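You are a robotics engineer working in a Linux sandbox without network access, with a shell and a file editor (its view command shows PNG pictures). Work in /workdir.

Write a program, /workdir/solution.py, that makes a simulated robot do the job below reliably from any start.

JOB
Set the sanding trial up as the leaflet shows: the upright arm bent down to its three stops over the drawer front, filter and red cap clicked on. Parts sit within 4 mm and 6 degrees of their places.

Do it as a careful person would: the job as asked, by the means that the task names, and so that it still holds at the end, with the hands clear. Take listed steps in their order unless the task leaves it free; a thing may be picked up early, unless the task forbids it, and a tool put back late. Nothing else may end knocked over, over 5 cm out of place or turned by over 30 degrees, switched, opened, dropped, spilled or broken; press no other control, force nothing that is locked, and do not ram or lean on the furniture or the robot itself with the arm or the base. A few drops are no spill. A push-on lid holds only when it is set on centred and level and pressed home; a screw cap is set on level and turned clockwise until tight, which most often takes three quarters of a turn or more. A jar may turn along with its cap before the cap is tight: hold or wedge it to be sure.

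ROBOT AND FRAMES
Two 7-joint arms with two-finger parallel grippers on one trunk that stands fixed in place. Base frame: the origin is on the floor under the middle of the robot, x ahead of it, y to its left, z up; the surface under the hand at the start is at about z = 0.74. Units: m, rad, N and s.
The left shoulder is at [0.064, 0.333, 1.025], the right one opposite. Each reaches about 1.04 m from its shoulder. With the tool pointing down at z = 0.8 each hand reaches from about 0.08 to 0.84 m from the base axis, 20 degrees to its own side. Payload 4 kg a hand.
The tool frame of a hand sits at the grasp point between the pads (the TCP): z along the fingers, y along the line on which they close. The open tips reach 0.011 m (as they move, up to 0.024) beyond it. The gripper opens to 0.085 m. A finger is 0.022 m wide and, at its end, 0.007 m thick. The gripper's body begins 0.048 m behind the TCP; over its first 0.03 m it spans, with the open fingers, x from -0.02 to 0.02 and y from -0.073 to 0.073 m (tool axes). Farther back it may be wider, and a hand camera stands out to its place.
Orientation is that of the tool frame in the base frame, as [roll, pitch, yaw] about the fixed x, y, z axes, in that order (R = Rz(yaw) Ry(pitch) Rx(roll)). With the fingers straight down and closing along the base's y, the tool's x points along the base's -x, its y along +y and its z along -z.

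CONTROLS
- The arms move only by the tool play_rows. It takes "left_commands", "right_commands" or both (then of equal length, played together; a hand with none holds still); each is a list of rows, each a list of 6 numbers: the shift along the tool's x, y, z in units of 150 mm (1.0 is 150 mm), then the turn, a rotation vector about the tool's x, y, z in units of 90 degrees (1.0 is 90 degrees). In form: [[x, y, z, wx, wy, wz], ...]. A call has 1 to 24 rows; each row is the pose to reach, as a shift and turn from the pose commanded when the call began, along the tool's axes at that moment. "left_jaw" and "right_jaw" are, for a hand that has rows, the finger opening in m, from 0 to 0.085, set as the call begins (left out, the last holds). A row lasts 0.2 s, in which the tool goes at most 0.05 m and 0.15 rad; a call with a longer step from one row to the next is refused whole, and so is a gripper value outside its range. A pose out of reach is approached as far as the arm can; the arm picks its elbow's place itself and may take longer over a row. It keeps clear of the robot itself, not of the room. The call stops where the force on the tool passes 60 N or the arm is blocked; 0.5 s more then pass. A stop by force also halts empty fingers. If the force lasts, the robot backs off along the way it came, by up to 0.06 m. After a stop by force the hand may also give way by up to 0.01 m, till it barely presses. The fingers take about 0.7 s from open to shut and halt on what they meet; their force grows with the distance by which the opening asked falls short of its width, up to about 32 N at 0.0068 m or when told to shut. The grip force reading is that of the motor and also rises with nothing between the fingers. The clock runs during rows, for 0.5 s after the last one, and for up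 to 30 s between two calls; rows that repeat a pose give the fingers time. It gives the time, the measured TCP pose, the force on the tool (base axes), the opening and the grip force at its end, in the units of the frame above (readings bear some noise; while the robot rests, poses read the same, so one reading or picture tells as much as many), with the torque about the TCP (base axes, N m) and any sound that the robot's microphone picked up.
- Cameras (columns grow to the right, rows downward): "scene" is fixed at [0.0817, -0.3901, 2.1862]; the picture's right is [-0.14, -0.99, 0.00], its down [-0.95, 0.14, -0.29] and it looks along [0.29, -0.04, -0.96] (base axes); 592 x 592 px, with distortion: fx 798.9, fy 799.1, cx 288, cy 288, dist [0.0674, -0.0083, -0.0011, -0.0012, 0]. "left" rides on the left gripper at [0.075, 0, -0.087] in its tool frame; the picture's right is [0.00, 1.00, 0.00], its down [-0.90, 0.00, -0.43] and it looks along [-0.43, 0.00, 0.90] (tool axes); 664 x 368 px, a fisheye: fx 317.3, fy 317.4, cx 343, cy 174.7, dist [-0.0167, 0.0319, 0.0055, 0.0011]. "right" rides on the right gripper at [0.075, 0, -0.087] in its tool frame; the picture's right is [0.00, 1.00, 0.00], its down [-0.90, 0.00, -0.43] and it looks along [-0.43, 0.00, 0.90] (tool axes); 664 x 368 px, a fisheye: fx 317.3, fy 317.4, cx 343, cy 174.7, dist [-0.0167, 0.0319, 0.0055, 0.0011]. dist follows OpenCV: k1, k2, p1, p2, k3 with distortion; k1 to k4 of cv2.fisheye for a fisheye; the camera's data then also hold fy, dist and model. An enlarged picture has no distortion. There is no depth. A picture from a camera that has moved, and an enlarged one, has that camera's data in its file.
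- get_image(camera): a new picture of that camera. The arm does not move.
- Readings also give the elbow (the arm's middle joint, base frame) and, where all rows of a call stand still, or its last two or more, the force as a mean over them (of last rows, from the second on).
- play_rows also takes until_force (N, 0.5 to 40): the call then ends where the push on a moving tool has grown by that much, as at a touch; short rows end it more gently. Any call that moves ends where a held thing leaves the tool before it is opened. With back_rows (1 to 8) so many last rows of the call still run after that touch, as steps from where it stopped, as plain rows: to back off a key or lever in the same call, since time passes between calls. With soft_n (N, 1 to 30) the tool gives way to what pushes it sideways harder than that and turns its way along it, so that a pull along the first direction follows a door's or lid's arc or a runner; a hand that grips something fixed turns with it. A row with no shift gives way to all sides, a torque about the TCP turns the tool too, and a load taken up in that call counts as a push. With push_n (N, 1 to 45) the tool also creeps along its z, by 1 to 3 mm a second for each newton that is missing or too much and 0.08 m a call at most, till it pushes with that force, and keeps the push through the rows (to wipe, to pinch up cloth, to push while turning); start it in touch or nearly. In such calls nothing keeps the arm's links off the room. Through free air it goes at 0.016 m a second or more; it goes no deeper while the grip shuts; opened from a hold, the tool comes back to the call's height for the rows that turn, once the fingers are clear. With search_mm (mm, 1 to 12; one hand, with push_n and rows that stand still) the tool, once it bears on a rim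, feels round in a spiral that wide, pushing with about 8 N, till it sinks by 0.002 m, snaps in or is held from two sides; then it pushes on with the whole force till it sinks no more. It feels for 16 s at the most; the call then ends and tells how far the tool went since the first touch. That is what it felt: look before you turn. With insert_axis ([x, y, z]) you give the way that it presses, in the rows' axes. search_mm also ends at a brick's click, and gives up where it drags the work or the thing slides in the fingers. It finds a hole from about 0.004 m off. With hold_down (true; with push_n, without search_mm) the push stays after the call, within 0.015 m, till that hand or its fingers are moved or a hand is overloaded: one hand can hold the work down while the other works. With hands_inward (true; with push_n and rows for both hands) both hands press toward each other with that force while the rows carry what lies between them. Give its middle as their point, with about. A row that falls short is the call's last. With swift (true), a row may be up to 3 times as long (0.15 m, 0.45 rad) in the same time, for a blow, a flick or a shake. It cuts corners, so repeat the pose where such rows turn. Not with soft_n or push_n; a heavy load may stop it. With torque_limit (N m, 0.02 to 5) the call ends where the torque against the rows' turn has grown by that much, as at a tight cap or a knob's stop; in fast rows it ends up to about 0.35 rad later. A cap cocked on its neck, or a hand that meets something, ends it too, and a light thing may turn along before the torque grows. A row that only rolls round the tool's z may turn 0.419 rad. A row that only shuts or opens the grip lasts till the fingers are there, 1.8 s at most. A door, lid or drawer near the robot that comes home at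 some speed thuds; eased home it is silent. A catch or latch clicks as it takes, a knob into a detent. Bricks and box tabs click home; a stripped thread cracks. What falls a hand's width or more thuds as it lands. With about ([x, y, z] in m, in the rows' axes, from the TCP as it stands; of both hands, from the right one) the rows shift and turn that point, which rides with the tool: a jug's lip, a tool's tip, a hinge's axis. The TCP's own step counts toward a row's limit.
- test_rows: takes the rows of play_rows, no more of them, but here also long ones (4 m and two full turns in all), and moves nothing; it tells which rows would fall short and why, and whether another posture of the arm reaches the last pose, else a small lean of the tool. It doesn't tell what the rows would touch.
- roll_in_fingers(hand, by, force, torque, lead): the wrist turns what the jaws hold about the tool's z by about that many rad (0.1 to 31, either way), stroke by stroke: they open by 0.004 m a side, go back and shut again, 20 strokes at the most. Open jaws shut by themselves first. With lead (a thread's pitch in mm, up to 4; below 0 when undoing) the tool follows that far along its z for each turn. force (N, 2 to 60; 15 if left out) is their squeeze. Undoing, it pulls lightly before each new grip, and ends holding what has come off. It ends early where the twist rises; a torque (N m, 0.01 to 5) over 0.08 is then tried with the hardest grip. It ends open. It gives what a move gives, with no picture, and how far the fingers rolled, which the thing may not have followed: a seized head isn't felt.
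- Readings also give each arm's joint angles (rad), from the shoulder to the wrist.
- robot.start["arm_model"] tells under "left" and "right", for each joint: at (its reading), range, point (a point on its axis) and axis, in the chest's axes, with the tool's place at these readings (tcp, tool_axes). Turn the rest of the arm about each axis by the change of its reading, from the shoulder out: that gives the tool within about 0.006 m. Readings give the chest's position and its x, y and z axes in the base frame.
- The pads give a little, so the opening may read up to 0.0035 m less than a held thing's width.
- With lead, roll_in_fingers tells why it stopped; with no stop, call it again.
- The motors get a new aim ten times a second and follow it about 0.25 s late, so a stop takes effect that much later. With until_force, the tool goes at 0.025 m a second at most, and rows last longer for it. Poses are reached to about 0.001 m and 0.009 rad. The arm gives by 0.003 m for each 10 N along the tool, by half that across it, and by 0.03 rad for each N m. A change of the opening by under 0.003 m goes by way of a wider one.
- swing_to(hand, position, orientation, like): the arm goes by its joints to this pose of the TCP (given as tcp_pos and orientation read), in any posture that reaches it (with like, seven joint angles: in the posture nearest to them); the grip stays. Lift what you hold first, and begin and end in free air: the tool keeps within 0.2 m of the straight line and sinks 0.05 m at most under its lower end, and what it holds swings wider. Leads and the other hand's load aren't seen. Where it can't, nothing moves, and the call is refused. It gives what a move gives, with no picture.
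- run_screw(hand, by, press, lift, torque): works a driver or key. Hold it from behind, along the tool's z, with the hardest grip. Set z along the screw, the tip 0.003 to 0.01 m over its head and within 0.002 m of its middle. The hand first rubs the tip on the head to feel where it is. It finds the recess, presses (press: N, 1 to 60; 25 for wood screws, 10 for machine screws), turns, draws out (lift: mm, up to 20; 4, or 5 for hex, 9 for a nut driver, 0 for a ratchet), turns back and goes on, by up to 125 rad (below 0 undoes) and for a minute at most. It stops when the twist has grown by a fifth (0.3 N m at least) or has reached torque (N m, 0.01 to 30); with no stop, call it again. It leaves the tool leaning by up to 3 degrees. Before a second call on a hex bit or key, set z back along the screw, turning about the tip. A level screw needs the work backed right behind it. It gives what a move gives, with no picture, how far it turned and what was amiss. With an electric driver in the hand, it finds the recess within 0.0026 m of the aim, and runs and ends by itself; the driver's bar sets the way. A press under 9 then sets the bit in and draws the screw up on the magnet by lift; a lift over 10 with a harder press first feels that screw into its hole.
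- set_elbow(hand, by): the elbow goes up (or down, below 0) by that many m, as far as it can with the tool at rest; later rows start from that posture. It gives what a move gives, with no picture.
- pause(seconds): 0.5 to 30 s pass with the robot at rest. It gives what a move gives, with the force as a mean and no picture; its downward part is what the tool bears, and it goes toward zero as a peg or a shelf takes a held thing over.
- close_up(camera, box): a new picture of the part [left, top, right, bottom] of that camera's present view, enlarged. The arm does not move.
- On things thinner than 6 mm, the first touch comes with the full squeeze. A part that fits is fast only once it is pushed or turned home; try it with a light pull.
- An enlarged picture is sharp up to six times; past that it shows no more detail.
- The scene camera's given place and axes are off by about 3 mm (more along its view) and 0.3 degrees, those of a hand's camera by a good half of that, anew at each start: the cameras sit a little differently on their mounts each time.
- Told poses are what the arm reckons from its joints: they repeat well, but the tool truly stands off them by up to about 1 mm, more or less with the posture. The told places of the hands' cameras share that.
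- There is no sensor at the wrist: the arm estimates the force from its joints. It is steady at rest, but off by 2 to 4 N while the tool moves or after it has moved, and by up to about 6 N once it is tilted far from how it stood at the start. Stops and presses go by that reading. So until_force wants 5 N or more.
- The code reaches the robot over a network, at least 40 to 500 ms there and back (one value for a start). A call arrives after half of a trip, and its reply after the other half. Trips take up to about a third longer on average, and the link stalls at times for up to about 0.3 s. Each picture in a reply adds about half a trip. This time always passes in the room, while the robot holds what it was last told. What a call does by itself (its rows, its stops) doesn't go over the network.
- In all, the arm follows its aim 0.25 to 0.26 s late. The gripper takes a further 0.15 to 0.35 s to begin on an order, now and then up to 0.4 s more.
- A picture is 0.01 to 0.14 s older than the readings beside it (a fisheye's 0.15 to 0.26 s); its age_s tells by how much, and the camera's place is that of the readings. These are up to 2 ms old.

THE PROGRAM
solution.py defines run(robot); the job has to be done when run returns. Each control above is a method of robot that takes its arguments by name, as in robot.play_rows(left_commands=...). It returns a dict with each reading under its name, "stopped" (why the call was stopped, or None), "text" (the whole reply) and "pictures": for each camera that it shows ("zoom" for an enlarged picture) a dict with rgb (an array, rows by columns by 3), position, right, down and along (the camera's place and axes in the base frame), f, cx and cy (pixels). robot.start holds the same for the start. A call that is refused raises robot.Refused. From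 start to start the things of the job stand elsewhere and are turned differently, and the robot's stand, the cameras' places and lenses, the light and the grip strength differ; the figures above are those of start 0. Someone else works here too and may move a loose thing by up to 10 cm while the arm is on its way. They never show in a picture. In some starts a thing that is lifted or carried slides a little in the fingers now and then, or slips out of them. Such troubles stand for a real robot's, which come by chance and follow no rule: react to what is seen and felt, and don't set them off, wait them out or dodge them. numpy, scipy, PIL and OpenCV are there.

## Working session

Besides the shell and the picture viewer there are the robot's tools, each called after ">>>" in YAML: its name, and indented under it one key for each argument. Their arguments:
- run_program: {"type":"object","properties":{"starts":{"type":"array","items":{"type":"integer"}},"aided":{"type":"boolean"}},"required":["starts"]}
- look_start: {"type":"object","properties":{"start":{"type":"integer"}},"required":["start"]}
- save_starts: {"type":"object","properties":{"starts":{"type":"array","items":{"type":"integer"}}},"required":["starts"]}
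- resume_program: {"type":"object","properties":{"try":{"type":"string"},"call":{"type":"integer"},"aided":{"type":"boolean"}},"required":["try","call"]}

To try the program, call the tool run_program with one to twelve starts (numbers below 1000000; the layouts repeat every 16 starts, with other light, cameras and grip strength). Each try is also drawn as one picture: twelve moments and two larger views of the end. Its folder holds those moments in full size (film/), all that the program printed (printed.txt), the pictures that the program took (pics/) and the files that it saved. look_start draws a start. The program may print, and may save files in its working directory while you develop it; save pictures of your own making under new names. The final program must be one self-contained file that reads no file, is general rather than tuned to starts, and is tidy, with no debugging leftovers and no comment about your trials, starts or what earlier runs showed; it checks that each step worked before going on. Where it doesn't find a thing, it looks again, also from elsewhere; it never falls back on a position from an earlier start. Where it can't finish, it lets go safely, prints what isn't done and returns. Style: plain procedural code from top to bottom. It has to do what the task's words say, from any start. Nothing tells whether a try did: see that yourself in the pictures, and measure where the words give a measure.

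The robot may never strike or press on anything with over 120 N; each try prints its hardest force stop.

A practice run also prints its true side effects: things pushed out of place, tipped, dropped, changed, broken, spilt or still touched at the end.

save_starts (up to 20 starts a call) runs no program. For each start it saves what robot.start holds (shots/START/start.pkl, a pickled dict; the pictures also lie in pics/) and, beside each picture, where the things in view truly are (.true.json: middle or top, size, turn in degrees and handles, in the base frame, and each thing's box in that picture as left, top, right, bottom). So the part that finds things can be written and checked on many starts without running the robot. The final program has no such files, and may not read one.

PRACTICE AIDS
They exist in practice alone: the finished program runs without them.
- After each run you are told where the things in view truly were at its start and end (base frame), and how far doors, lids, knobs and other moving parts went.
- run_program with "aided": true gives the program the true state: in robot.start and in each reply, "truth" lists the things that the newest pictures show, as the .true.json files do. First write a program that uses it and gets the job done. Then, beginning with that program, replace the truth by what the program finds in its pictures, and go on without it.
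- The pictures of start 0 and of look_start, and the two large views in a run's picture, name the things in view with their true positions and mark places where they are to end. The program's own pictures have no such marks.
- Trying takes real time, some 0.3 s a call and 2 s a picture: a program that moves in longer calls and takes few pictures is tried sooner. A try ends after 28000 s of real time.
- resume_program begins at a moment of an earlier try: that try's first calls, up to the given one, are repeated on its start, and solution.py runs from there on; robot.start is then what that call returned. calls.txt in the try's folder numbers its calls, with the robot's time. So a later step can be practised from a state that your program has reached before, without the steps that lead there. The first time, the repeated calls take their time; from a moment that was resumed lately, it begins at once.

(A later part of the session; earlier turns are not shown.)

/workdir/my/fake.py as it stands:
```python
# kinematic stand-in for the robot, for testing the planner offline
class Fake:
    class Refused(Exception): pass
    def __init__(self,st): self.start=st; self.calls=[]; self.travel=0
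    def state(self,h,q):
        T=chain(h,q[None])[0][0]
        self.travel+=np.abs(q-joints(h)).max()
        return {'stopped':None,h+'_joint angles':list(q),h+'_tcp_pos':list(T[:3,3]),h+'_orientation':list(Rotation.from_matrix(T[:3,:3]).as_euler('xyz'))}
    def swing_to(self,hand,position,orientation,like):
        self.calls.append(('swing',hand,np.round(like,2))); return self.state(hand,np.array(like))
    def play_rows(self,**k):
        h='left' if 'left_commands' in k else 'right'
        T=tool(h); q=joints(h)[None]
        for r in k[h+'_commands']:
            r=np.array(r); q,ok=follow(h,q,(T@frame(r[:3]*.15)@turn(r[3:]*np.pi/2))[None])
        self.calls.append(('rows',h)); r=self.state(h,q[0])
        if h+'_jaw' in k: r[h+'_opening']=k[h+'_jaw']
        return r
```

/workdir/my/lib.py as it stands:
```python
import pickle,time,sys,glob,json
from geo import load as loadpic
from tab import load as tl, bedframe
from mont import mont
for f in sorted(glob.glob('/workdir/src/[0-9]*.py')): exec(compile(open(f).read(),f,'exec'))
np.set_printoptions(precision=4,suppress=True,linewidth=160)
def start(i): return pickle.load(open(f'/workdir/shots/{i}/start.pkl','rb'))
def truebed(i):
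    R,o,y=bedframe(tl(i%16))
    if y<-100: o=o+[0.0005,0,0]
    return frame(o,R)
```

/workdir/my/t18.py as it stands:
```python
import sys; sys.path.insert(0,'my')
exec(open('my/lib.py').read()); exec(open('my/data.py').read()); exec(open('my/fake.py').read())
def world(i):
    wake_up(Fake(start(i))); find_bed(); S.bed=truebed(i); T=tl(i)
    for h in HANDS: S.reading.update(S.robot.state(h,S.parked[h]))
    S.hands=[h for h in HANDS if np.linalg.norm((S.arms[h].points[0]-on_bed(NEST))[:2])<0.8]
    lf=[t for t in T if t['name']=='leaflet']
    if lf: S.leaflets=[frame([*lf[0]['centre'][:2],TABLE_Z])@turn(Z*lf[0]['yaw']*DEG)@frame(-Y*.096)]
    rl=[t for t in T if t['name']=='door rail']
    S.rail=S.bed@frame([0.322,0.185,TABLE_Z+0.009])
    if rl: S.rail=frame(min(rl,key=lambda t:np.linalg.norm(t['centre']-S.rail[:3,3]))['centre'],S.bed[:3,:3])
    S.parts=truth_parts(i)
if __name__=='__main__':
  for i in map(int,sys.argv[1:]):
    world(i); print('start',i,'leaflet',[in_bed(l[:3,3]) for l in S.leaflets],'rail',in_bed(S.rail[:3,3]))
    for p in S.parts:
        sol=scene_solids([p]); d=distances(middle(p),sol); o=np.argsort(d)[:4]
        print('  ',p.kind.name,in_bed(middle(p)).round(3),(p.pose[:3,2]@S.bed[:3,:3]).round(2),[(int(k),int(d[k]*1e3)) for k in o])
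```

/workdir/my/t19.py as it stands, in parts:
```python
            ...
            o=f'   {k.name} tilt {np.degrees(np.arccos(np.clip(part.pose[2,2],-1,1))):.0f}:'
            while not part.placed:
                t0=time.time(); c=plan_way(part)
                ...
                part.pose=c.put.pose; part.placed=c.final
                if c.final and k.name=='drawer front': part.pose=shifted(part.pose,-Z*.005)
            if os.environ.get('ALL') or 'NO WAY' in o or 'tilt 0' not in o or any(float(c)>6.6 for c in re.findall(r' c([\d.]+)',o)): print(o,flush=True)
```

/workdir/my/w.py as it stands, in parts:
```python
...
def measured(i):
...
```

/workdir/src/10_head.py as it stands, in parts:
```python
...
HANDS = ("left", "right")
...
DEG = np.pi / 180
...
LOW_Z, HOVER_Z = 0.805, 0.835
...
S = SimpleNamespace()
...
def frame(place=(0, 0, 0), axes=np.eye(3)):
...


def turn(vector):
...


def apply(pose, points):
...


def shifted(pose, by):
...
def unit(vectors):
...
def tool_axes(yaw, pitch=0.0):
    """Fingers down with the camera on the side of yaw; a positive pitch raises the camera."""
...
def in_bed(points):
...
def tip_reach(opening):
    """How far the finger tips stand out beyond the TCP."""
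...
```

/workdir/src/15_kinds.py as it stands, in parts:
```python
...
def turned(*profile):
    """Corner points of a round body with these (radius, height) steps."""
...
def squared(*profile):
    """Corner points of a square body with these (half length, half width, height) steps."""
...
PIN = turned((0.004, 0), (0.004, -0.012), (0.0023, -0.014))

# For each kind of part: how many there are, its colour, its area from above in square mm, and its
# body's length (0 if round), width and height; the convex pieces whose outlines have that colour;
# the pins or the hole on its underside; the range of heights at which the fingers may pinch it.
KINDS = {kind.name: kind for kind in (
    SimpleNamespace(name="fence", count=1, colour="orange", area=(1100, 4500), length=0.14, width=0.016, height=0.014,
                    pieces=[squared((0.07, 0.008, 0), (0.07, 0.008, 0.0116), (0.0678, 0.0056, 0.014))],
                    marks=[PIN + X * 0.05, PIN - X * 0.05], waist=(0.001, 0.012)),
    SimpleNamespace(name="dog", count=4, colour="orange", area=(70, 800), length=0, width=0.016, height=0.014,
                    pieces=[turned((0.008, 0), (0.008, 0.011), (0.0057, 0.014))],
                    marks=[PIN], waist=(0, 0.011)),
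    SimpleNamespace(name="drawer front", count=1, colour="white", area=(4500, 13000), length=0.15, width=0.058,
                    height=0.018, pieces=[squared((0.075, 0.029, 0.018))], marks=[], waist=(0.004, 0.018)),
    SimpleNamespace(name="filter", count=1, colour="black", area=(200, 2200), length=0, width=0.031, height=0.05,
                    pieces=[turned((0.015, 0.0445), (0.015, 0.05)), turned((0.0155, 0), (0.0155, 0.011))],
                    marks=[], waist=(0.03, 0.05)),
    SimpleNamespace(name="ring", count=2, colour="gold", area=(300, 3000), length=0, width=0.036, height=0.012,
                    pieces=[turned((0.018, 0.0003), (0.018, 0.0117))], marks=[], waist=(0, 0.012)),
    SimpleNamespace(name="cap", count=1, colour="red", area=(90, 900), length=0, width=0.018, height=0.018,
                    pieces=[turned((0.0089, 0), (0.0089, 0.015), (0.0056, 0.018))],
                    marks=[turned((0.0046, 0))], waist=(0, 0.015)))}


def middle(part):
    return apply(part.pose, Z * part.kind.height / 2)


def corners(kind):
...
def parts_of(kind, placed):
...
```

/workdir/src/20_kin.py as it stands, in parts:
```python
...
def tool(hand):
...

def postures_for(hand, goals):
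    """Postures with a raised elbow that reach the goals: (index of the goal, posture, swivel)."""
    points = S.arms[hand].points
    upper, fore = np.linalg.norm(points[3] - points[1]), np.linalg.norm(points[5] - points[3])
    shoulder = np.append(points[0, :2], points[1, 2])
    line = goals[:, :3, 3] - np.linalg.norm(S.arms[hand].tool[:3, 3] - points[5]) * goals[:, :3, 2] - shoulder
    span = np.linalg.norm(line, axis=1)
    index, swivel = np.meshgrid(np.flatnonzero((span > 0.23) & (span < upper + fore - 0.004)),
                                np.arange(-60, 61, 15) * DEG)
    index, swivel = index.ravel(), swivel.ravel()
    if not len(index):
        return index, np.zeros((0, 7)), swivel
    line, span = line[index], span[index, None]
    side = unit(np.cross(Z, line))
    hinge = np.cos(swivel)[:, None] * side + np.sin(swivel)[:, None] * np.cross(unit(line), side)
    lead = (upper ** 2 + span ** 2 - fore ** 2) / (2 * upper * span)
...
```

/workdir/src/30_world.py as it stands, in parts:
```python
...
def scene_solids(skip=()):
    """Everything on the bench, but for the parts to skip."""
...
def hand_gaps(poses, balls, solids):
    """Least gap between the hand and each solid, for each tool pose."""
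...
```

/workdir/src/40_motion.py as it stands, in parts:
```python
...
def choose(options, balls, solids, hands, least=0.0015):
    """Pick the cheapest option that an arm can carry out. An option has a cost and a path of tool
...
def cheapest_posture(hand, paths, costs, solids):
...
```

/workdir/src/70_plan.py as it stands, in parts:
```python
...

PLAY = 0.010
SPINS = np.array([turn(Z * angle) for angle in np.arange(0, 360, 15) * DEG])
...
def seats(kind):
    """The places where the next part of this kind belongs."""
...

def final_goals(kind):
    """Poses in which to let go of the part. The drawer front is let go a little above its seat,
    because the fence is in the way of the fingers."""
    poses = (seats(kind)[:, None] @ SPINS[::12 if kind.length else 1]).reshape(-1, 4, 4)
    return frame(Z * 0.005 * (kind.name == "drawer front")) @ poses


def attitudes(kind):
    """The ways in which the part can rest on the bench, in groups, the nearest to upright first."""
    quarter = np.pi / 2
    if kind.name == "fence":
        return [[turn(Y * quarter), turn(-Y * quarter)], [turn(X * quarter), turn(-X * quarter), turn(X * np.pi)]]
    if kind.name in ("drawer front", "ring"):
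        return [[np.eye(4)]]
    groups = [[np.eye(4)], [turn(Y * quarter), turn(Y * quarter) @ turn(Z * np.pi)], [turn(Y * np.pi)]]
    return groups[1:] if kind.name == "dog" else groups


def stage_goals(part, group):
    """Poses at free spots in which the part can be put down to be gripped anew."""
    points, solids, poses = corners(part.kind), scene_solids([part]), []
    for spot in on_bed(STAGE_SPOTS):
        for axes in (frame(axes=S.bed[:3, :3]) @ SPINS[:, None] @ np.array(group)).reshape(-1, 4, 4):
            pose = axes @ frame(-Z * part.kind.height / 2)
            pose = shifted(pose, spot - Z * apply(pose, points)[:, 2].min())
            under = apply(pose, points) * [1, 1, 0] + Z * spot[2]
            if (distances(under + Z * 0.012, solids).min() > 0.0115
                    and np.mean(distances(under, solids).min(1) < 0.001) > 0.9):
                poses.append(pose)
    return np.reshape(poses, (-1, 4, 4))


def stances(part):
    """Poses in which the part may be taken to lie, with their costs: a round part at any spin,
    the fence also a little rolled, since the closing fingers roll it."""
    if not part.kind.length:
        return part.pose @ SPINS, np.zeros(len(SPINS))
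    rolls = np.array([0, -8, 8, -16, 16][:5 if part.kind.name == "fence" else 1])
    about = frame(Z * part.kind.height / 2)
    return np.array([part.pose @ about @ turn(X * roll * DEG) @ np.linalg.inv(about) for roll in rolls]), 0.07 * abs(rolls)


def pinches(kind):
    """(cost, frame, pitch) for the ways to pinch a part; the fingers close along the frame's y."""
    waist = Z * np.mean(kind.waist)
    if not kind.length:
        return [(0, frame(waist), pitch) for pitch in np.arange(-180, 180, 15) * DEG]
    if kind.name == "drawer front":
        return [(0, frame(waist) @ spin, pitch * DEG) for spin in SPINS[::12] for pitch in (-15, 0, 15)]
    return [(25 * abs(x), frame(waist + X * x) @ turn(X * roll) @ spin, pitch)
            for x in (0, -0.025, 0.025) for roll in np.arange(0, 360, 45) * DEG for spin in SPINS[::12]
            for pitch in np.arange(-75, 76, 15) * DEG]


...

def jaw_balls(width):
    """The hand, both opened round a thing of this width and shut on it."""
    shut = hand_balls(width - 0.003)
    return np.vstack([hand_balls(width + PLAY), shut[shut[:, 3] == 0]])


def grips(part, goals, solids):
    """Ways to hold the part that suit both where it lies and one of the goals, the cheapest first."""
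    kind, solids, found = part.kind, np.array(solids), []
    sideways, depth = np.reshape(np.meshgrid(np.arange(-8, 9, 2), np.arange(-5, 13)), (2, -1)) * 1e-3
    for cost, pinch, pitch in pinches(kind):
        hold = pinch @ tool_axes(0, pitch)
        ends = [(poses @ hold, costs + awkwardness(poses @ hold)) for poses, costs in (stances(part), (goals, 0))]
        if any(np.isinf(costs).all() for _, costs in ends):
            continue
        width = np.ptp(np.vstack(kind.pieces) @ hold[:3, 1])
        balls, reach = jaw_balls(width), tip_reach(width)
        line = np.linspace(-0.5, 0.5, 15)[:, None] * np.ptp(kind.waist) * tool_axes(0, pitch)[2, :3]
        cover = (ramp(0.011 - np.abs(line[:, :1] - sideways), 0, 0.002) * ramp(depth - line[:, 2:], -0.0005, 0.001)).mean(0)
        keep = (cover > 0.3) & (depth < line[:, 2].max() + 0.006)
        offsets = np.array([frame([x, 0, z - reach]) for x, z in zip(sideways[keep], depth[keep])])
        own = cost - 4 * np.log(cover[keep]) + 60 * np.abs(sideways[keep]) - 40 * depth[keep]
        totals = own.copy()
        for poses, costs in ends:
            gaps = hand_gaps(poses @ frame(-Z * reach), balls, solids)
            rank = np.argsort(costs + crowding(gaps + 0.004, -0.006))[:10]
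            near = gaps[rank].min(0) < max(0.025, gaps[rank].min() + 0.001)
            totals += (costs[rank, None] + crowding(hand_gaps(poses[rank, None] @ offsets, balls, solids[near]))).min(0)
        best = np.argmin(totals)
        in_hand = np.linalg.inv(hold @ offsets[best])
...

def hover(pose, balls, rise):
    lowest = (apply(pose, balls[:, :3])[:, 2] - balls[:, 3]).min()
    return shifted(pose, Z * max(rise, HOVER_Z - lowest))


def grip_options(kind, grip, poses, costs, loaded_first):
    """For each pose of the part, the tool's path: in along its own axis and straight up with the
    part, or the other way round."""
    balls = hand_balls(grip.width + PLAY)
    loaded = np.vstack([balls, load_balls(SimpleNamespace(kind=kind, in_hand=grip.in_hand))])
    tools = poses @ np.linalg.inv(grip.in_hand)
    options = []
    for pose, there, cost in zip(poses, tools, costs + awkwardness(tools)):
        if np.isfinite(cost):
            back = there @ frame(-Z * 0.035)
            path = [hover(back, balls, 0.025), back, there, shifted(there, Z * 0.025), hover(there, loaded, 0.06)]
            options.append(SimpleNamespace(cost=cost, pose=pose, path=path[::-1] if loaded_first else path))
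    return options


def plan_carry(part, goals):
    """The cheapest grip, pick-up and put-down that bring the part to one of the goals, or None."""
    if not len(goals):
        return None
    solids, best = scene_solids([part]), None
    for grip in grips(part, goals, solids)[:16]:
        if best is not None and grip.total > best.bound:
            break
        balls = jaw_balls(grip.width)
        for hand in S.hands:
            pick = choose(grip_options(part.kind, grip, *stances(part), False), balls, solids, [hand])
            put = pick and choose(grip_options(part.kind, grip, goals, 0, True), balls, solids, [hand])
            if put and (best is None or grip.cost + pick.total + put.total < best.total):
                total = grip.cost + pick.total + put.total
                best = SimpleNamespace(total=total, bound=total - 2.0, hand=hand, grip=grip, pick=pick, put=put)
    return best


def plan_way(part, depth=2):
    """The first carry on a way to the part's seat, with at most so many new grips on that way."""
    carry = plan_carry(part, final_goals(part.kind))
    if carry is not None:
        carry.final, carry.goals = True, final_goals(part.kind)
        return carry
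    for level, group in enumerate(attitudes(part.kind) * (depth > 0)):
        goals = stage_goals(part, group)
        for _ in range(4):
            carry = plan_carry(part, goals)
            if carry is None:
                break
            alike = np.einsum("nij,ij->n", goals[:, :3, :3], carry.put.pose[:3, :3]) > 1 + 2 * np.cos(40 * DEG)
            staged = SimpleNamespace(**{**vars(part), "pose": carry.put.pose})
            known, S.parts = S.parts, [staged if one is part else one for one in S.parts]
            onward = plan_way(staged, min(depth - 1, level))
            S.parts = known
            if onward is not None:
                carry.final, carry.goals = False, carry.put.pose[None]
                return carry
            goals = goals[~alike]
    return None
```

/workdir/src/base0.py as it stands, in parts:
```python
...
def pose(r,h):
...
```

```bash
cd /workdir && python3 - <<'E'
import re
p='src/15_kinds.py'; s=open(p).read()
a=s.index('# For each kind of part'); b=s.index('def middle(part)')
s=s[:a]+'''# For each kind of part: how many there are, its colour, its area from above in square mm, and its
# body's length (0 if round), width and height; the convex pieces whose outlines have that colour;
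# the pins or the hole on its underside; the range of heights at which the fingers may pinch it;
# how far above its seat it is let go, to slide home between its guides; whether it has to click.
KINDS = {kind.name: kind for kind in (
    SimpleNamespace(name="fence", count=1, colour="orange", area=(1100, 4500), length=0.14, width=0.016, height=0.014,
                    pieces=[squared((0.07, 0.008, 0), (0.07, 0.008, 0.0116), (0.0678, 0.0056, 0.014))],
                    marks=[PIN + X * 0.05, PIN - X * 0.05], waist=(0.001, 0.012), slide=0.003, clicks=False),
    SimpleNamespace(name="dog", count=4, colour="orange", area=(70, 800), length=0, width=0.016, height=0.014,
                    pieces=[turned((0.008, 0), (0.008, 0.011), (0.0057, 0.014))],
                    marks=[PIN], waist=(0, 0.011), slide=0.005, clicks=False),
    SimpleNamespace(name="drawer front", count=1, colour="white", area=(4500, 13000), length=0.15, width=0.058,
                    height=0.018, pieces=[squared((0.075, 0.029, 0.018))],
                    marks=[], waist=(0.004, 0.018), slide=0.006, clicks=False),
    SimpleNamespace(name="filter", count=1, colour="black", area=(200, 2200), length=0, width=0.031, height=0.05,
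                    pieces=[turned((0.015, 0.0445), (0.015, 0.05)), turned((0.0155, 0), (0.0155, 0.011))],
                    marks=[], waist=(0.03, 0.05), slide=0, clicks=True),
    SimpleNamespace(name="ring", count=2, colour="gold", area=(300, 3000), length=0, width=0.036, height=0.012,
                    pieces=[turned((0.018, 0.0003), (0.018, 0.0117))],
                    marks=[], waist=(0, 0.012), slide=0.002, clicks=False),
    SimpleNamespace(name="cap", count=1, colour="red", area=(90, 900), length=0, width=0.018, height=0.018,
                    pieces=[turned((0.0089, 0), (0.0089, 0.015), (0.0056, 0.018))],
                    marks=[turned((0.0046, 0))], waist=(0, 0.015), slide=0, clicks=True))}


'''+s[b:]
open(p,'w').write(s)

p='src/70_plan.py'; s=open(p).read()
s=s.replace("PLAY = 0.010","PLAY = 0.007")
a=s.index('def final_goals'); b=s.index('def stage_goals')
s=s[:a]+'''def final_goals(kind):
    """Poses in which to let go of the part."""
    return frame(Z * kind.slide) @ (seats(kind)[:, None] @ SPINS[::12 if kind.length else 1]).reshape(-1, 4, 4)


def attitudes(kind):
    """The ways in which the part can rest on the bench, in groups, the nearest to upright first."""
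    quarter = np.pi / 2
    if kind.name == "fence":
        return [[turn(Y * quarter), turn(-Y * quarter)], [turn(X * quarter), turn(-X * quarter), turn(X * np.pi)]]
    if kind.name in ("drawer front", "ring"):
        return [[np.eye(4)]]
    groups = [[np.eye(4)], [turn(Y * quarter), turn(Y * quarter) @ turn(Z * np.pi)]]
    return groups[1:] if kind.name == "dog" else groups


'''+s[b:]
a=s.index('def pinches'); b=s.index('def jaw_balls')
s=s[:a]+'''def pinches(kind, askew):
    """(cost, frame, pitch) for the ways to pinch a part; the fingers close along the frame's y.
    A round part may be taken askew where it only has to be lifted out of a tight spot."""
    waist = Z * np.mean(kind.waist)
    if not kind.length:
        return [(abs(skew), frame(waist) @ turn(X * skew), pitch) for pitch in np.arange(-180, 180, 15) * DEG
                for skew in (np.arange(-75, 91, 15) * DEG if askew else [0])]
    if kind.name == "drawer front":
        return [(0, frame(waist) @ spin, pitch * DEG) for spin in SPINS[::12] for pitch in (-15, 0, 15)]
    return [(25 * abs(x), frame(waist + X * x) @ turn(X * roll) @ spin, pitch)
            for x in (0, -0.025, 0.025) for roll in np.arange(0, 360, 45) * DEG for spin in SPINS[::12]
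            for pitch in np.arange(-75, 76, 15) * DEG]


def awkwardness(poses):
    """The cost of the tool leaning, of one finger standing lower than the other, and of a long reach."""
    tilt, slope = np.arccos(np.clip(-poses[..., 2, 2], -1, 1)), np.abs(poses[..., 2, 1])
    spare = np.max([spare_reach(hand, poses @ frame(-Z * 0.022)) for hand in S.hands], axis=0)
    costs = (tilt / (45 * DEG)) ** 2 + 6 * slope + 60 * np.maximum(0.04 - spare, 0)
    return np.where((tilt < 95 * DEG) & (slope < 0.3) & (spare > 0.008), costs, np.inf)


'''+s[b:]
a=s.index('def grips'); b=s.index('        balls, reach = jaw_balls')
s=s[:a]+'''def grips(part, goals, solids, askew):
    """Ways to hold the part that suit both where it lies and one of the goals, the cheapest first."""
    kind, solids, found = part.kind, np.array(solids), []
    sideways, depth = np.reshape(np.meshgrid(np.arange(-8, 9, 2), np.arange(-5, 13)), (2, -1)) * 1e-3
    lying = stances(part)
    for cost, pinch, pitch in pinches(kind, askew):
        hold = pinch @ tool_axes(0, pitch)
        span = apply(np.linalg.inv(hold), np.vstack(kind.pieces + kind.marks * (not kind.length)))[:, 1]
        hold, width = hold @ frame(Y * (span.min() + span.max()) / 2), np.ptp(span)
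        ends = [(poses @ hold, costs + awkwardness(poses @ hold)) for poses, costs in (lying, (goals, 0))]
        if any(np.isinf(costs).all() for _, costs in ends):
            continue
'''+s[b:]
s=s.replace("np.ptp(kind.waist) * tool_axes(0, pitch)[2, :3]","np.ptp(kind.waist) * hold[2, :3]")
s=s.replace("keep = (cover > 0.3) & (depth < line[:, 2].max() + 0.006)","keep = (cover > (0.3 if np.ptp(line[:, 1]) < 1e-4 else 0.8)) & (depth < line[:, 2].max() + 0.006)")
s=s.replace("def plan_carry(part, goals):","def plan_carry(part, goals, askew=False):").replace("grips(part, goals, solids)[:16]","grips(part, goals, solids, askew)[:24]")
a=s.index('def plan_way')
s=s[:a]+'''def plan_ahead(part, depth):
    """The first carry on a way to the part's seat, with at most so many new grips on that way."""
    carry = plan_carry(part, final_goals(part.kind))
    if carry is not None:
        carry.final = True
        return carry
    for level, group in enumerate(attitudes(part.kind) * (depth > 0)):
        goals = stage_goals(part, group)
        for _ in range(4):
            carry = plan_carry(part, goals)
            if carry is None:
                break
            staged = SimpleNamespace(**{**vars(part), "pose": carry.put.pose})
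            known, S.parts = S.parts, [staged if one is part else one for one in S.parts]
            onward = plan_ahead(staged, min(depth - 1, level))
            S.parts = known
            if onward is not None:
                return carry
            goals = goals[np.einsum("nij,ij->n", goals[:, :3, :3], carry.put.pose[:3, :3]) < 1 + 2 * np.cos(40 * DEG)]
    return None


def plan_way(part):
    """The next carry for the part: toward its seat, else just as it lies to a free spot, else None."""
    as_it_lies = frame(axes=S.bed[:3, :3].T @ part.pose[:3, :3])
    return plan_ahead(part, 2) or plan_carry(part, stage_goals(part, as_it_lies @ SPINS[:1]), askew=True)


'''
s=s.replace("hand=hand, grip=grip, pick=pick, put=put)","hand=hand, grip=grip, pick=pick, put=put,\n                                       final=False)")
open(p,'w').write(s)

p='src/20_kin.py'; s=open(p).read()
a=s.index('def postures_for'); b=s.index('    index, swivel = np.meshgrid')
s=s[:a]+'''def wrist_lines(hand, goals):
    """The lines from the shoulder to the wrist for these tool poses, and the two links' lengths."""
    points = S.arms[hand].points
    wrists = goals[:, :3, 3] - np.linalg.norm(S.arms[hand].tool[:3, 3] - points[5]) * goals[:, :3, 2]
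    return (wrists - np.append(points[0, :2], points[1, 2]),
            np.linalg.norm(points[3] - points[1]), np.linalg.norm(points[5] - points[3]))


def spare_reach(hand, goals):
    line, upper, fore = wrist_lines(hand, goals)
    return upper + fore - np.linalg.norm(line, axis=1)


def postures_for(hand, goals):
    """Postures with a raised elbow that reach the goals: (index of the goal, posture, swivel)."""
    line, upper, fore = wrist_lines(hand, goals)
    span = np.linalg.norm(line, axis=1)
'''+s[b:]
open(p,'w').write(s)
E
sed -i "s/if c.final and k.name=='drawer front': part.pose=shifted(part.pose,-Z\*.005)/part.pose=shifted(part.pose,-Z*k.slide*c.final); n+=1\n                if n>3: o+=' NO WAY (loop)'; break/; s/            while not part.placed:/            n=0\n            while not part.placed:/" my/t19.py
export OMP_NUM_THREADS=1 OPENBLAS_NUM_THREADS=1; (ALL=1 timeout 550 python3 my/t19.py 0 > /tmp/c.txt; timeout 550 python3 my/t19.py 1 7 9 10 2 4 > /tmp/a.txt 2>&1 &  timeout 550 python3 my/t19.py 12 13 14 15 5 8 6 > /tmp/b.txt 2>&1; wait); cut -c1-200 /tmp/c.txt /tmp/a.txt /tmp/b.txt
```

```text
start 0 ['right'] 10
   fence tilt 0: [r 16>0 tip[0 0 2] c5.4 0s]
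   dog tilt 0: [r 0>0 tip[ 0  0 -1] c1.7 1s]
   dog tilt 0: [r 15>15 tip[-7  0  2] c2.5 1s]
   dog tilt 0: [r 15>15 tip[9 0 3] c3.0 1s]
   dog tilt 0: [r 15>15 tip[-9  0  3] c2.3 1s]
   drawer front tilt 0: [r 0>0 tip[ 0  0 11] c5.6 0s]
   filter tilt 0: [r 0>0 tip[ 0  0 28] c0.6 0s]
   ring tilt 41: [r 11>30 tip[ 4  0 -2] c5.8 0s]
   ring tilt 0: [r 0>0 tip[0 0 4] c3.4 0s]
   cap tilt 180: [r 15>75 tip[-7  0 12] c10.7 1s] [r 15>90 tip[ 1  0 16] c11.7 0s]
start 1 ['left', 'right'] 10
   fence tilt 90: [l 30>60 tip[7 3 7] c4.6 4s] [l 45>45 tip[7 0 8] c5.1 0s]
   dog tilt 89: NO WAY
start 7 ['right'] 10
start 9 ['left'] 10
   fence tilt 11: [l 11>0 tip[0 0 2] c2.4 1s]
   dog tilt 90: [l 0>0 tip[1 0 6] c2.8 1s] [l 15>75 tip[3 0 9] c7.0 0s]
start 10 ['left', 'right'] 10
   fence tilt 87: [l 45>45 tip[-6  5  7] c4.8 3s] [r 60>30 tip[-8  0  5] c6.1 1s]
   cap tilt 90: [r 30>30 tip[-1  0 -1] c8.3 2s] [l 15>90 tip[-1  0 16] c11.8 0s]
start 2 ['left', 'right'] 10
   fence tilt 90: [l 45>45 tip[-6  5  7] c4.2 2s] [l 45>45 tip[-7  0  8] c5.3 0s]
   ring tilt 23: [l 10>30 tip[8 0 7] c5.5 1s]
   ring tilt 21: [r 15>15 tip[-7  0  2] c6.4 1s]
   cap tilt 180: [r 15>75 tip[-6  0 10] c9.7 1s] [l 15>90 tip[ 1  0 16] c11.9 0s]
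start 4 ['left', 'right'] 10
start 12 ['left', 'right'] 10
   fence tilt 1: [l 1>0 tip[0 0 2] c2.1 1s]
   dog tilt 111: [l 36>75 tip[1 0 7] c14.9 0s]
   dog tilt 0: [r 0>0 tip[-2  0  5] c6.7 1s]
start 13 ['left', 'right'] 10
   fence tilt 1: [l 1>0 tip[0 0 3] c3.3 1s]
   dog tilt 94: [r 4>4 tip[ 1 -1  2] c5.3 4s] [r 19>75 tip[3 0 9] c9.6 1s]
start 14 ['right'] 10
   fence tilt 134: NO WAY
   dog tilt 119: [r 13>30 tip[ 1  0 12] c8.0 4s] [r 15>75 tip[3 0 9] c8.0 0s]
start 15 ['left', 'right'] 10
   fence tilt 9: [l 9>0 tip[0 0 2] c3.2 1s]
   dog tilt 90: [r 0>0 tip[1 1 1] c4.5 3s] [l 0>0 tip[1 0 6] c1.5 2s] [l 15>75 tip[3 0 9] c8.9 0s]
start 5 ['left', 'right'] 10
   fence tilt 90: [l 30>60 tip[7 3 7] c4.2 2s] [l 30>60 tip[ 6  0 10] c6.2 0s]
start 8 ['left', 'right'] 10
   fence tilt 180: [l 30>60 tip[-8  0  5] c6.8 8s] [l 45>45 tip[-7  0  8] c5.1 0s]
start 6 ['right'] 10
   drawer front tilt 0: [r 15>15 tip[ 7  0 14] c7.3 0s]
```

```bash
cd /workdir && python3 - <<'E'
p='src/70_plan.py'; s=open(p).read()
s=s.replace("+ 60 * np.abs(sideways[keep]) -","+ (sideways[keep] / 0.006) ** 2 -")
open(p,'w').write(s)
E
cat > my/t20.py <<'E'
exec(open('my/w.py').read())
for i,name in ((1,'dog'),(14,'fence')):
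    measured(i); k=KINDS[name]; part=min(parts_of(k,False),key=lambda p:p.pose[2,2])
    solids=scene_solids([part]); print('start',i,in_bed(middle(part)))
    goals=stage_goals(part,frame(axes=S.bed[:3, :3].T @ part.pose[:3, :3])@SPINS[:1]); G=grips(part,goals,solids,True); print('goals',len(goals),'grips',len(G))
    for g in G[:40]:
            balls=jaw_balls(g.width); op=grip_options(k,g,*stances(part),False)
            gaps=hand_gaps(np.array([o.path for o in op]),balls,solids); b=gaps.min((1,2)).argmax()
            pk=[choose(op,balls,solids,[h]) is not None for h in S.hands]
            pt=[choose(grip_options(k,g,goals,0,True),balls,solids,[h]) is not None for h in S.hands]
            print('     total %.1f'%g.total,(op[b].path[2][:3,2]@S.bed[:3,:3]).round(2),'gaps',(gaps[b].min(1)*1e3).round(1),gaps[b].argmin(1),pk,pt,[(spare_reach(h,np.array(op[b].path))*1e3).round()[[0,2,4]] for h in S.hands])
E
python3 my/t20.py | cut -c1-200 | awk 'NR<22 || /start/{c=0} {c++; if (c<14) print}'
```

```text
start 1 [0.0933 0.1547 0.7477]
goals 96 grips 6
     total 1.4 [-0.25 -0.06 -0.97] gaps [10.7 17.3  2.1 17.8  8.6] [13 13  0 13 13] [False, False] [True, True] [array([-130., -113., -124.]), array([ 8., 20.,  7.])]
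     total 1.7 [-0.25 -0.06 -0.97] gaps [ 9.2 12.7  1.5 13.6  7.1] [13 13  0 13 13] [False, False] [True, True] [array([-130., -113., -124.]), array([ 8., 20.,  7.])]
     total 1.9 [-0.    0.01 -1.  ] gaps [ 6.   7.   5.5 11.2  6.6] [13 13  1 13 13] [False, False] [True, True] [array([-61., -50., -63.]), array([ 3., 14.,  1.])]
     total 1.9 [-0.    0.01 -1.  ] gaps [ 2.8 10.   6.4 12.1  4.1] [13 13  0 13 13] [False, False] [True, True] [array([-60., -50., -62.]), array([ 5., 17.,  3.])]
     total 3.0 [-0.    0.01 -1.  ] gaps [12.1 14.2  4.5 14.5 13.3] [13 13  1 13 13] [False, False] [True, True] [array([-64., -53., -66.]), array([ 4., 16.,  2.])]
     total 3.8 [-0.    0.01 -1.  ] gaps [13.  13.6  2.1 14.6 13.6] [13 13  1 13 13] [False, False] [True, True] [array([-60., -49., -62.]), array([ 2., 13., -1.])]
start 14 [-0.3739  0.045   0.7497]
goals 49 grips 0
```

```bash
cd /workdir && python3 - <<'E'
p='src/70_plan.py'; s=open(p).read()
s=s.replace('''np.array([0, -8, 8, -16, 16][:5 if part.kind.name == "fence" else 1])''','''np.array([0, -6, 6, -11, 11, -16, 16] if part.kind.name == "fence" else [0])''')
s=s.replace("def awkwardness(poses):","def awkwardness(hand, poses):")
s=s.replace("np.max([spare_reach(hand, poses @ frame(-Z * 0.022)) for hand in S.hands], axis=0)","spare_reach(hand, poses @ frame(-Z * 0.022))")
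s=s.replace("def grips(part, goals, solids, askew):","def grips(hand, part, goals, solids, askew):")
s=s.replace("costs + awkwardness(poses @ hold))","costs + awkwardness(hand, poses @ hold))")
s=s.replace("def grip_options(kind, grip, poses, costs, loaded_first):","def grip_options(hand, kind, grip, poses, costs, loaded_first):")
s=s.replace("costs + awkwardness(tools)","costs + awkwardness(hand, tools)")
a=s.index('    for grip in grips(part'); b=s.index('def plan_ahead')
s=s[:a]+'''    for hand in S.hands:
        for grip in grips(hand, part, goals, solids, askew)[:24]:
            if best is not None and grip.total > best.total - 2.0:
                break
            balls = jaw_balls(grip.width)
            pick = choose(grip_options(hand, part.kind, grip, *stances(part), False), balls, solids, [hand])
            put = pick and choose(grip_options(hand, part.kind, grip, goals, 0, True), balls, solids, [hand])
            if put and (best is None or grip.cost + pick.total + put.total < best.total):
                best = SimpleNamespace(total=grip.cost + pick.total + put.total, hand=hand, grip=grip,
                                       pick=pick, put=put, final=False)
    return best


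'''+s[b:]
open(p,'w').write(s)
E
export OMP_NUM_THREADS=1 OPENBLAS_NUM_THREADS=1; (ALL=1 timeout 550 python3 my/t19.py 0 > /tmp/c.txt; timeout 550 python3 my/t19.py 1 10 > /tmp/a.txt 2>&1 &  timeout 550 python3 my/t19.py 12 13 14 15  > /tmp/b.txt 2>&1; wait); cut -c1-200 /tmp/c.txt /tmp/a.txt /tmp/b.txt
```

```text
start 0 ['right'] 10
   fence tilt 0: [r 16>0 tip[0 0 2] c5.4 0s]
   dog tilt 0: [r 0>0 tip[ 0  0 -1] c1.7 1s]
   dog tilt 0: [r 15>15 tip[-3  0  1] c2.6 1s]
   dog tilt 0: [r 15>15 tip[-3  0  1] c3.2 1s]
   dog tilt 0: [r 15>15 tip[-3  0  1] c2.4 1s]
   drawer front tilt 0: [r 0>0 tip[ 0  0 11] c5.6 0s]
   filter tilt 0: [r 0>0 tip[ 0  0 28] c0.6 0s]
   ring tilt 41: [r 4>45 tip[-5  0 10] c6.9 0s]
   ring tilt 0: [r 0>0 tip[0 0 4] c3.4 0s]
   cap tilt 180: [r 15>75 tip[-6  0 10] c11.3 1s] [r 15>90 tip[ 1  0 14] c12.4 0s]
start 1 ['left', 'right'] 10
   fence tilt 90: [l 15>75 tip[-2  0  7] c4.7 2s] [l 45>45 tip[-7  0  8] c6.0 1s]
   dog tilt 89: NO WAY
start 10 ['left', 'right'] 10
   fence tilt 87: [l 15>75 tip[-2  0  7] c5.5 4s] [r 60>30 tip[-5  0  5] c6.7 2s]
   cap tilt 90: [r 30>30 tip[0 0 1] c9.6 3s] [l 15>90 tip[-1  0 14] c12.5 1s]
start 12 ['left', 'right'] 10
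   fence tilt 1: [l 1>0 tip[0 0 2] c2.1 1s]
   dog tilt 111: [l 36>75 tip[1 0 7] c14.9 1s]
start 13 ['left', 'right'] 10
   fence tilt 1: [l 1>0 tip[0 0 3] c3.3 1s]
   dog tilt 94: [r 4>4 tip[ 1 -1  2] c5.5 8s] [r 19>75 tip[3 0 9] c9.8 1s]
start 14 ['right'] 10
   fence tilt 134: [r 19>75 tip[-5 -2  7] c11.8 2s] [r 60>30 tip[-5  0  5] c7.0 1s]
   dog tilt 119: [r 20>15 tip[ 0  0 10] c8.4 3s] [r 15>75 tip[3 0 9] c8.9 0s]
start 15 ['left', 'right'] 10
   fence tilt 9: [l 7>0 tip[0 0 2] c3.1 1s]
   dog tilt 90: [r 0>0 tip[1 1 1] c4.5 5s] [l 0>0 tip[1 0 6] c1.5 2s] [l 15>75 tip[3 0 9] c9.1 0s]
```

```bash
cd /workdir && cat > my/t20.py <<'E'
exec(open('my/w.py').read())
measured(1); k=KINDS['dog']; part=min(parts_of(k,False),key=lambda p:p.pose[2,2])
solids=scene_solids([part]); print(in_bed(middle(part)))
goals=stage_goals(part,frame(axes=S.bed[:3, :3].T @ part.pose[:3, :3])@SPINS[:1])
for h in S.hands:
    G=grips(h,part,goals,solids,True); print(h,'goals',len(goals),'grips',len(G))
    for g in G[:40]:
            balls=jaw_balls(g.width); op=grip_options(h,k,g,*stances(part),False)
            gaps=hand_gaps(np.array([o.path for o in op]),balls,solids); b=gaps.min((1,2)).argmax()
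            print('     total %.1f'%g.total,(op[b].path[2][:3,2]@S.bed[:3,:3]).round(2),'gaps',(gaps[b].min(1)*1e3).round(1),gaps[b].argmin(1),choose(op,balls,solids,[h]) is not None,(spare_reach(h,np.array(op[b].path))*1e3).round()[[0,2,4]])
# brute force
c=apply(part.pose,Z*.0055); res=[]
for yaw in np.arange(0,360,15):
  for pitch in range(-45,46,5):
    for roll in (-15,-10,-5,0,5,10,15):
        A=frame(axes=S.bed[:3,:3])@tool_axes(yaw*DEG,pitch*DEG)@turn(X*roll*DEG)
        span=apply(part.pose,np.vstack(k.pieces))@A[:3,1]; w=np.ptp(span)
        T=shifted(A,c)@frame(Z*(.002-tip_reach(w))); balls=jaw_balls(w)
        if spare_reach('left',T[None])[0]<.012: continue
        g=hand_gaps(T[None],balls,solids)[0]
        if g.min()>.001 and g[13]>.006:
            skew=np.degrees(np.arcsin(A[:3,1]@part.pose[:3,2]))
            ch=choose([SimpleNamespace(cost=0,path=[shifted(T,Z*.09),T])],balls,solids,['left'],0.0005)
            if ch: res.append((round(g.min()*1e3,1),round(g[13]*1e3),yaw,pitch,roll,round(skew)))
for r in sorted(res)[::-1][:25]: print(r)
E
python3 my/t20.py | cut -c1-200 | sed 's/np.float64//g; s/np.int64//g'
```

```text
[0.0933 0.1547 0.7477]
left goals 96 grips 5
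     total 4.8 [ 0.25  0.08 -0.97] gaps [ 9.2 22.4  2.1 17.1  3.4] [13 13  0  1 13] False [ 6. 12. -1.]
     total 5.5 [ 0.25  0.08 -0.97] gaps [19.2 23.7  1.5 19.9 12.4] [13 13  0 13 13] False [ 4. 10. -2.]
     total 5.6 [ 0.25  0.08 -0.97] gaps [18.1 22.2  1.6 18.5 20.7] [13 13  0 13 13] False [ 4.  9. -3.]
     total 5.8 [ 0.25  0.08 -0.97] gaps [ 5.4 19.   2.4 17.2  8.3] [13  5  0 13 13] False [ 2.  8. -5.]
     total 6.7 [ 0.25  0.08 -0.97] gaps [ 3.2 15.6  1.5 16.2  0.3] [13 13  0 13 13] False [ 6. 12. -1.]
right goals 96 grips 6
     total 1.4 [-0.25 -0.06 -0.97] gaps [10.7 17.3  2.1 17.8  8.6] [13 13  0 13 13] False [ 8. 20.  7.]
     total 1.7 [-0.25 -0.06 -0.97] gaps [ 9.2 12.7  1.5 13.6  7.1] [13 13  0 13 13] False [ 8. 20.  7.]
     total 1.9 [-0.    0.01 -1.  ] gaps [ 6.   7.   5.5 11.2  6.6] [13 13  1 13 13] False [ 3. 14.  1.]
     total 1.9 [-0.    0.01 -1.  ] gaps [ 2.8 10.   6.4 12.1  4.1] [13 13  0 13 13] False [ 5. 17.  3.]
     total 3.0 [-0.    0.01 -1.  ] gaps [12.1 14.2  4.5 14.5 13.3] [13 13  1 13 13] False [ 4. 16.  2.]
     total 3.8 [-0.    0.01 -1.  ] gaps [13.  13.6  2.1 14.6 13.6] [13 13  1 13 13] False [ 2. 13. -1.]
```

```bash
cd /workdir && cat > my/t20.py <<'E'
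exec(open('my/w.py').read())
measured(1); k=KINDS['dog']; part=min(parts_of(k,False),key=lambda p:p.pose[2,2])
solids=scene_solids([part])
c=apply(part.pose,Z*.0055); res=[]
for hand in HANDS:
 res=[]
 for yaw in np.arange(0,360,15):
  for pitch in range(-75,76,5):
    for roll in (-20,-15,-10,-5,0,5,10,15,20):
        A=frame(axes=S.bed[:3,:3])@tool_axes(yaw*DEG,pitch*DEG)@turn(X*roll*DEG)
        span=apply(part.pose,np.vstack(k.pieces))@A[:3,1]; w=np.ptp(span)
        T=shifted(A,c)@frame(Z*(.001-tip_reach(w))); balls=jaw_balls(w)
        sp=spare_reach(hand,T[None])[0]
        if sp<.007: continue
        g=hand_gaps(T[None],balls,solids)[0]
        if g.min()>.0003:
            skew=np.degrees(np.arcsin(A[:3,1]@part.pose[:3,2]))
            ch=cheapest_posture(hand,np.array([[T]]),np.zeros(1),solids)
            if ch: res.append((round(float(g.min())*1e3,1),int(g.argmin()),round(float(g[13])*1e3),int(yaw),pitch,roll,round(skew),round(sp*1e3),(A[:3,2]@S.bed[:3,:3]).round(2).tolist()))
 print(hand,len(res))
 for r in sorted(res)[::-1][:20]: print(r)
E
python3 my/t20.py | cut -c1-200
```

```text
left 13
(2.2, 0, 25, 105, 0, -15, 0, 8, [0.25, 0.07, -0.97])
(1.1, 0, 28, 120, -5, -15, 15, 7, [0.27, 0.06, -0.96])
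(1.1, 0, 24, 90, 5, -15, -16, 15, [0.26, 0.08, -0.96])
(1.1, 0, 4, 270, -5, 15, 16, 15, [0.26, 0.08, -0.96])
(1.0, 0, 55, 195, -25, 5, 84, 20, [0.43, 0.02, -0.9])
(1.0, 0, 26, 15, 25, -5, -84, 20, [0.43, 0.02, -0.9])
(0.9, 0, 33, 225, -15, 10, 61, 13, [0.3, 0.06, -0.95])
(0.9, 0, 33, 45, 15, -10, -61, 13, [0.3, 0.06, -0.95])
(0.9, 0, 22, 240, -15, 10, 47, 32, [0.28, 0.13, -0.95])
(0.9, 0, 22, 60, 15, -10, -47, 32, [0.28, 0.13, -0.95])
(0.7, 0, 34, 105, 0, -20, 0, 27, [0.33, 0.09, -0.94])
(0.7, 0, 1, 285, 0, 20, 0, 27, [0.33, 0.09, -0.94])
(0.4, 0, 22, 120, 0, -20, 14, 46, [0.3, 0.17, -0.94])
right 7
(0.9, 0, 33, 345, -15, -10, -60, 9, [-0.29, -0.1, -0.95])
(0.9, 0, 33, 165, 15, 10, 60, 9, [-0.29, -0.1, -0.95])
(0.9, 0, 26, 45, -15, 10, -62, 24, [-0.3, -0.06, -0.95])
(0.7, 0, 32, 105, 0, 20, -1, 16, [-0.33, -0.09, -0.94])
(0.6, 0, 60, 15, -35, 0, -89, 9, [-0.55, -0.15, -0.82])
(0.6, 0, 26, 195, 35, 0, 89, 9, [-0.55, -0.15, -0.82])
(0.4, 0, 18, 90, 0, 20, -15, 46, [-0.34, 0.0, -0.94])
```

```bash
cd /workdir && python3 - <<'E'
p='src/70_plan.py'; s=open(p).read()
a=s.index('def hover'); b=s.index('def grip_options')
s=s[:a]+'''def hover(hand, pose, balls, rise):
    """The pose raised into free air; at a long reach it also comes a little toward the shoulder."""
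    lowest = (apply(pose, balls[:, :3])[:, 2] - balls[:, 3]).min()
    inward = -unit(wrist_lines(hand, pose[None])[0][0] * [1, 1, 0]) * (spare_reach(hand, pose[None])[0] < 0.03)
    return shifted(pose, (Z + 0.2 * inward) * max(rise, HOVER_Z - lowest))


'''+s[b:]
s=s.replace("path = [hover(back, balls, 0.025), back, there, shifted(there, Z * 0.025), hover(there, loaded, 0.06)]",
"lifted = shifted(there, Z * 0.03)\n            path = [hover(hand, back, balls, 0.025), back, there, lifted, hover(hand, lifted, loaded, 0.03)]")
open(p,'w').write(s)
E
export OMP_NUM_THREADS=1 OPENBLAS_NUM_THREADS=1; timeout 550 python3 my/t19.py 1 14
```

```text
start 1 ['left', 'right'] 10
   fence tilt 90: [l 15>75 tip[-2  0  7] c4.7 2s] [l 45>45 tip[-7  0  8] c6.0 1s]
   dog tilt 89: [l 15>1 tip[ 1 -1  7] c9.6 4s] [l 14>75 tip[3 0 9] c9.3 0s]
start 14 ['right'] 10
   fence tilt 134: [r 19>75 tip[-5 -2  7] c11.1 2s] [r 60>30 tip[-5  0  5] c7.0 1s]
   dog tilt 119: [r 20>15 tip[ 0  0 10] c8.4 3s] [r 15>75 tip[3 0 9] c8.9 0s]
```

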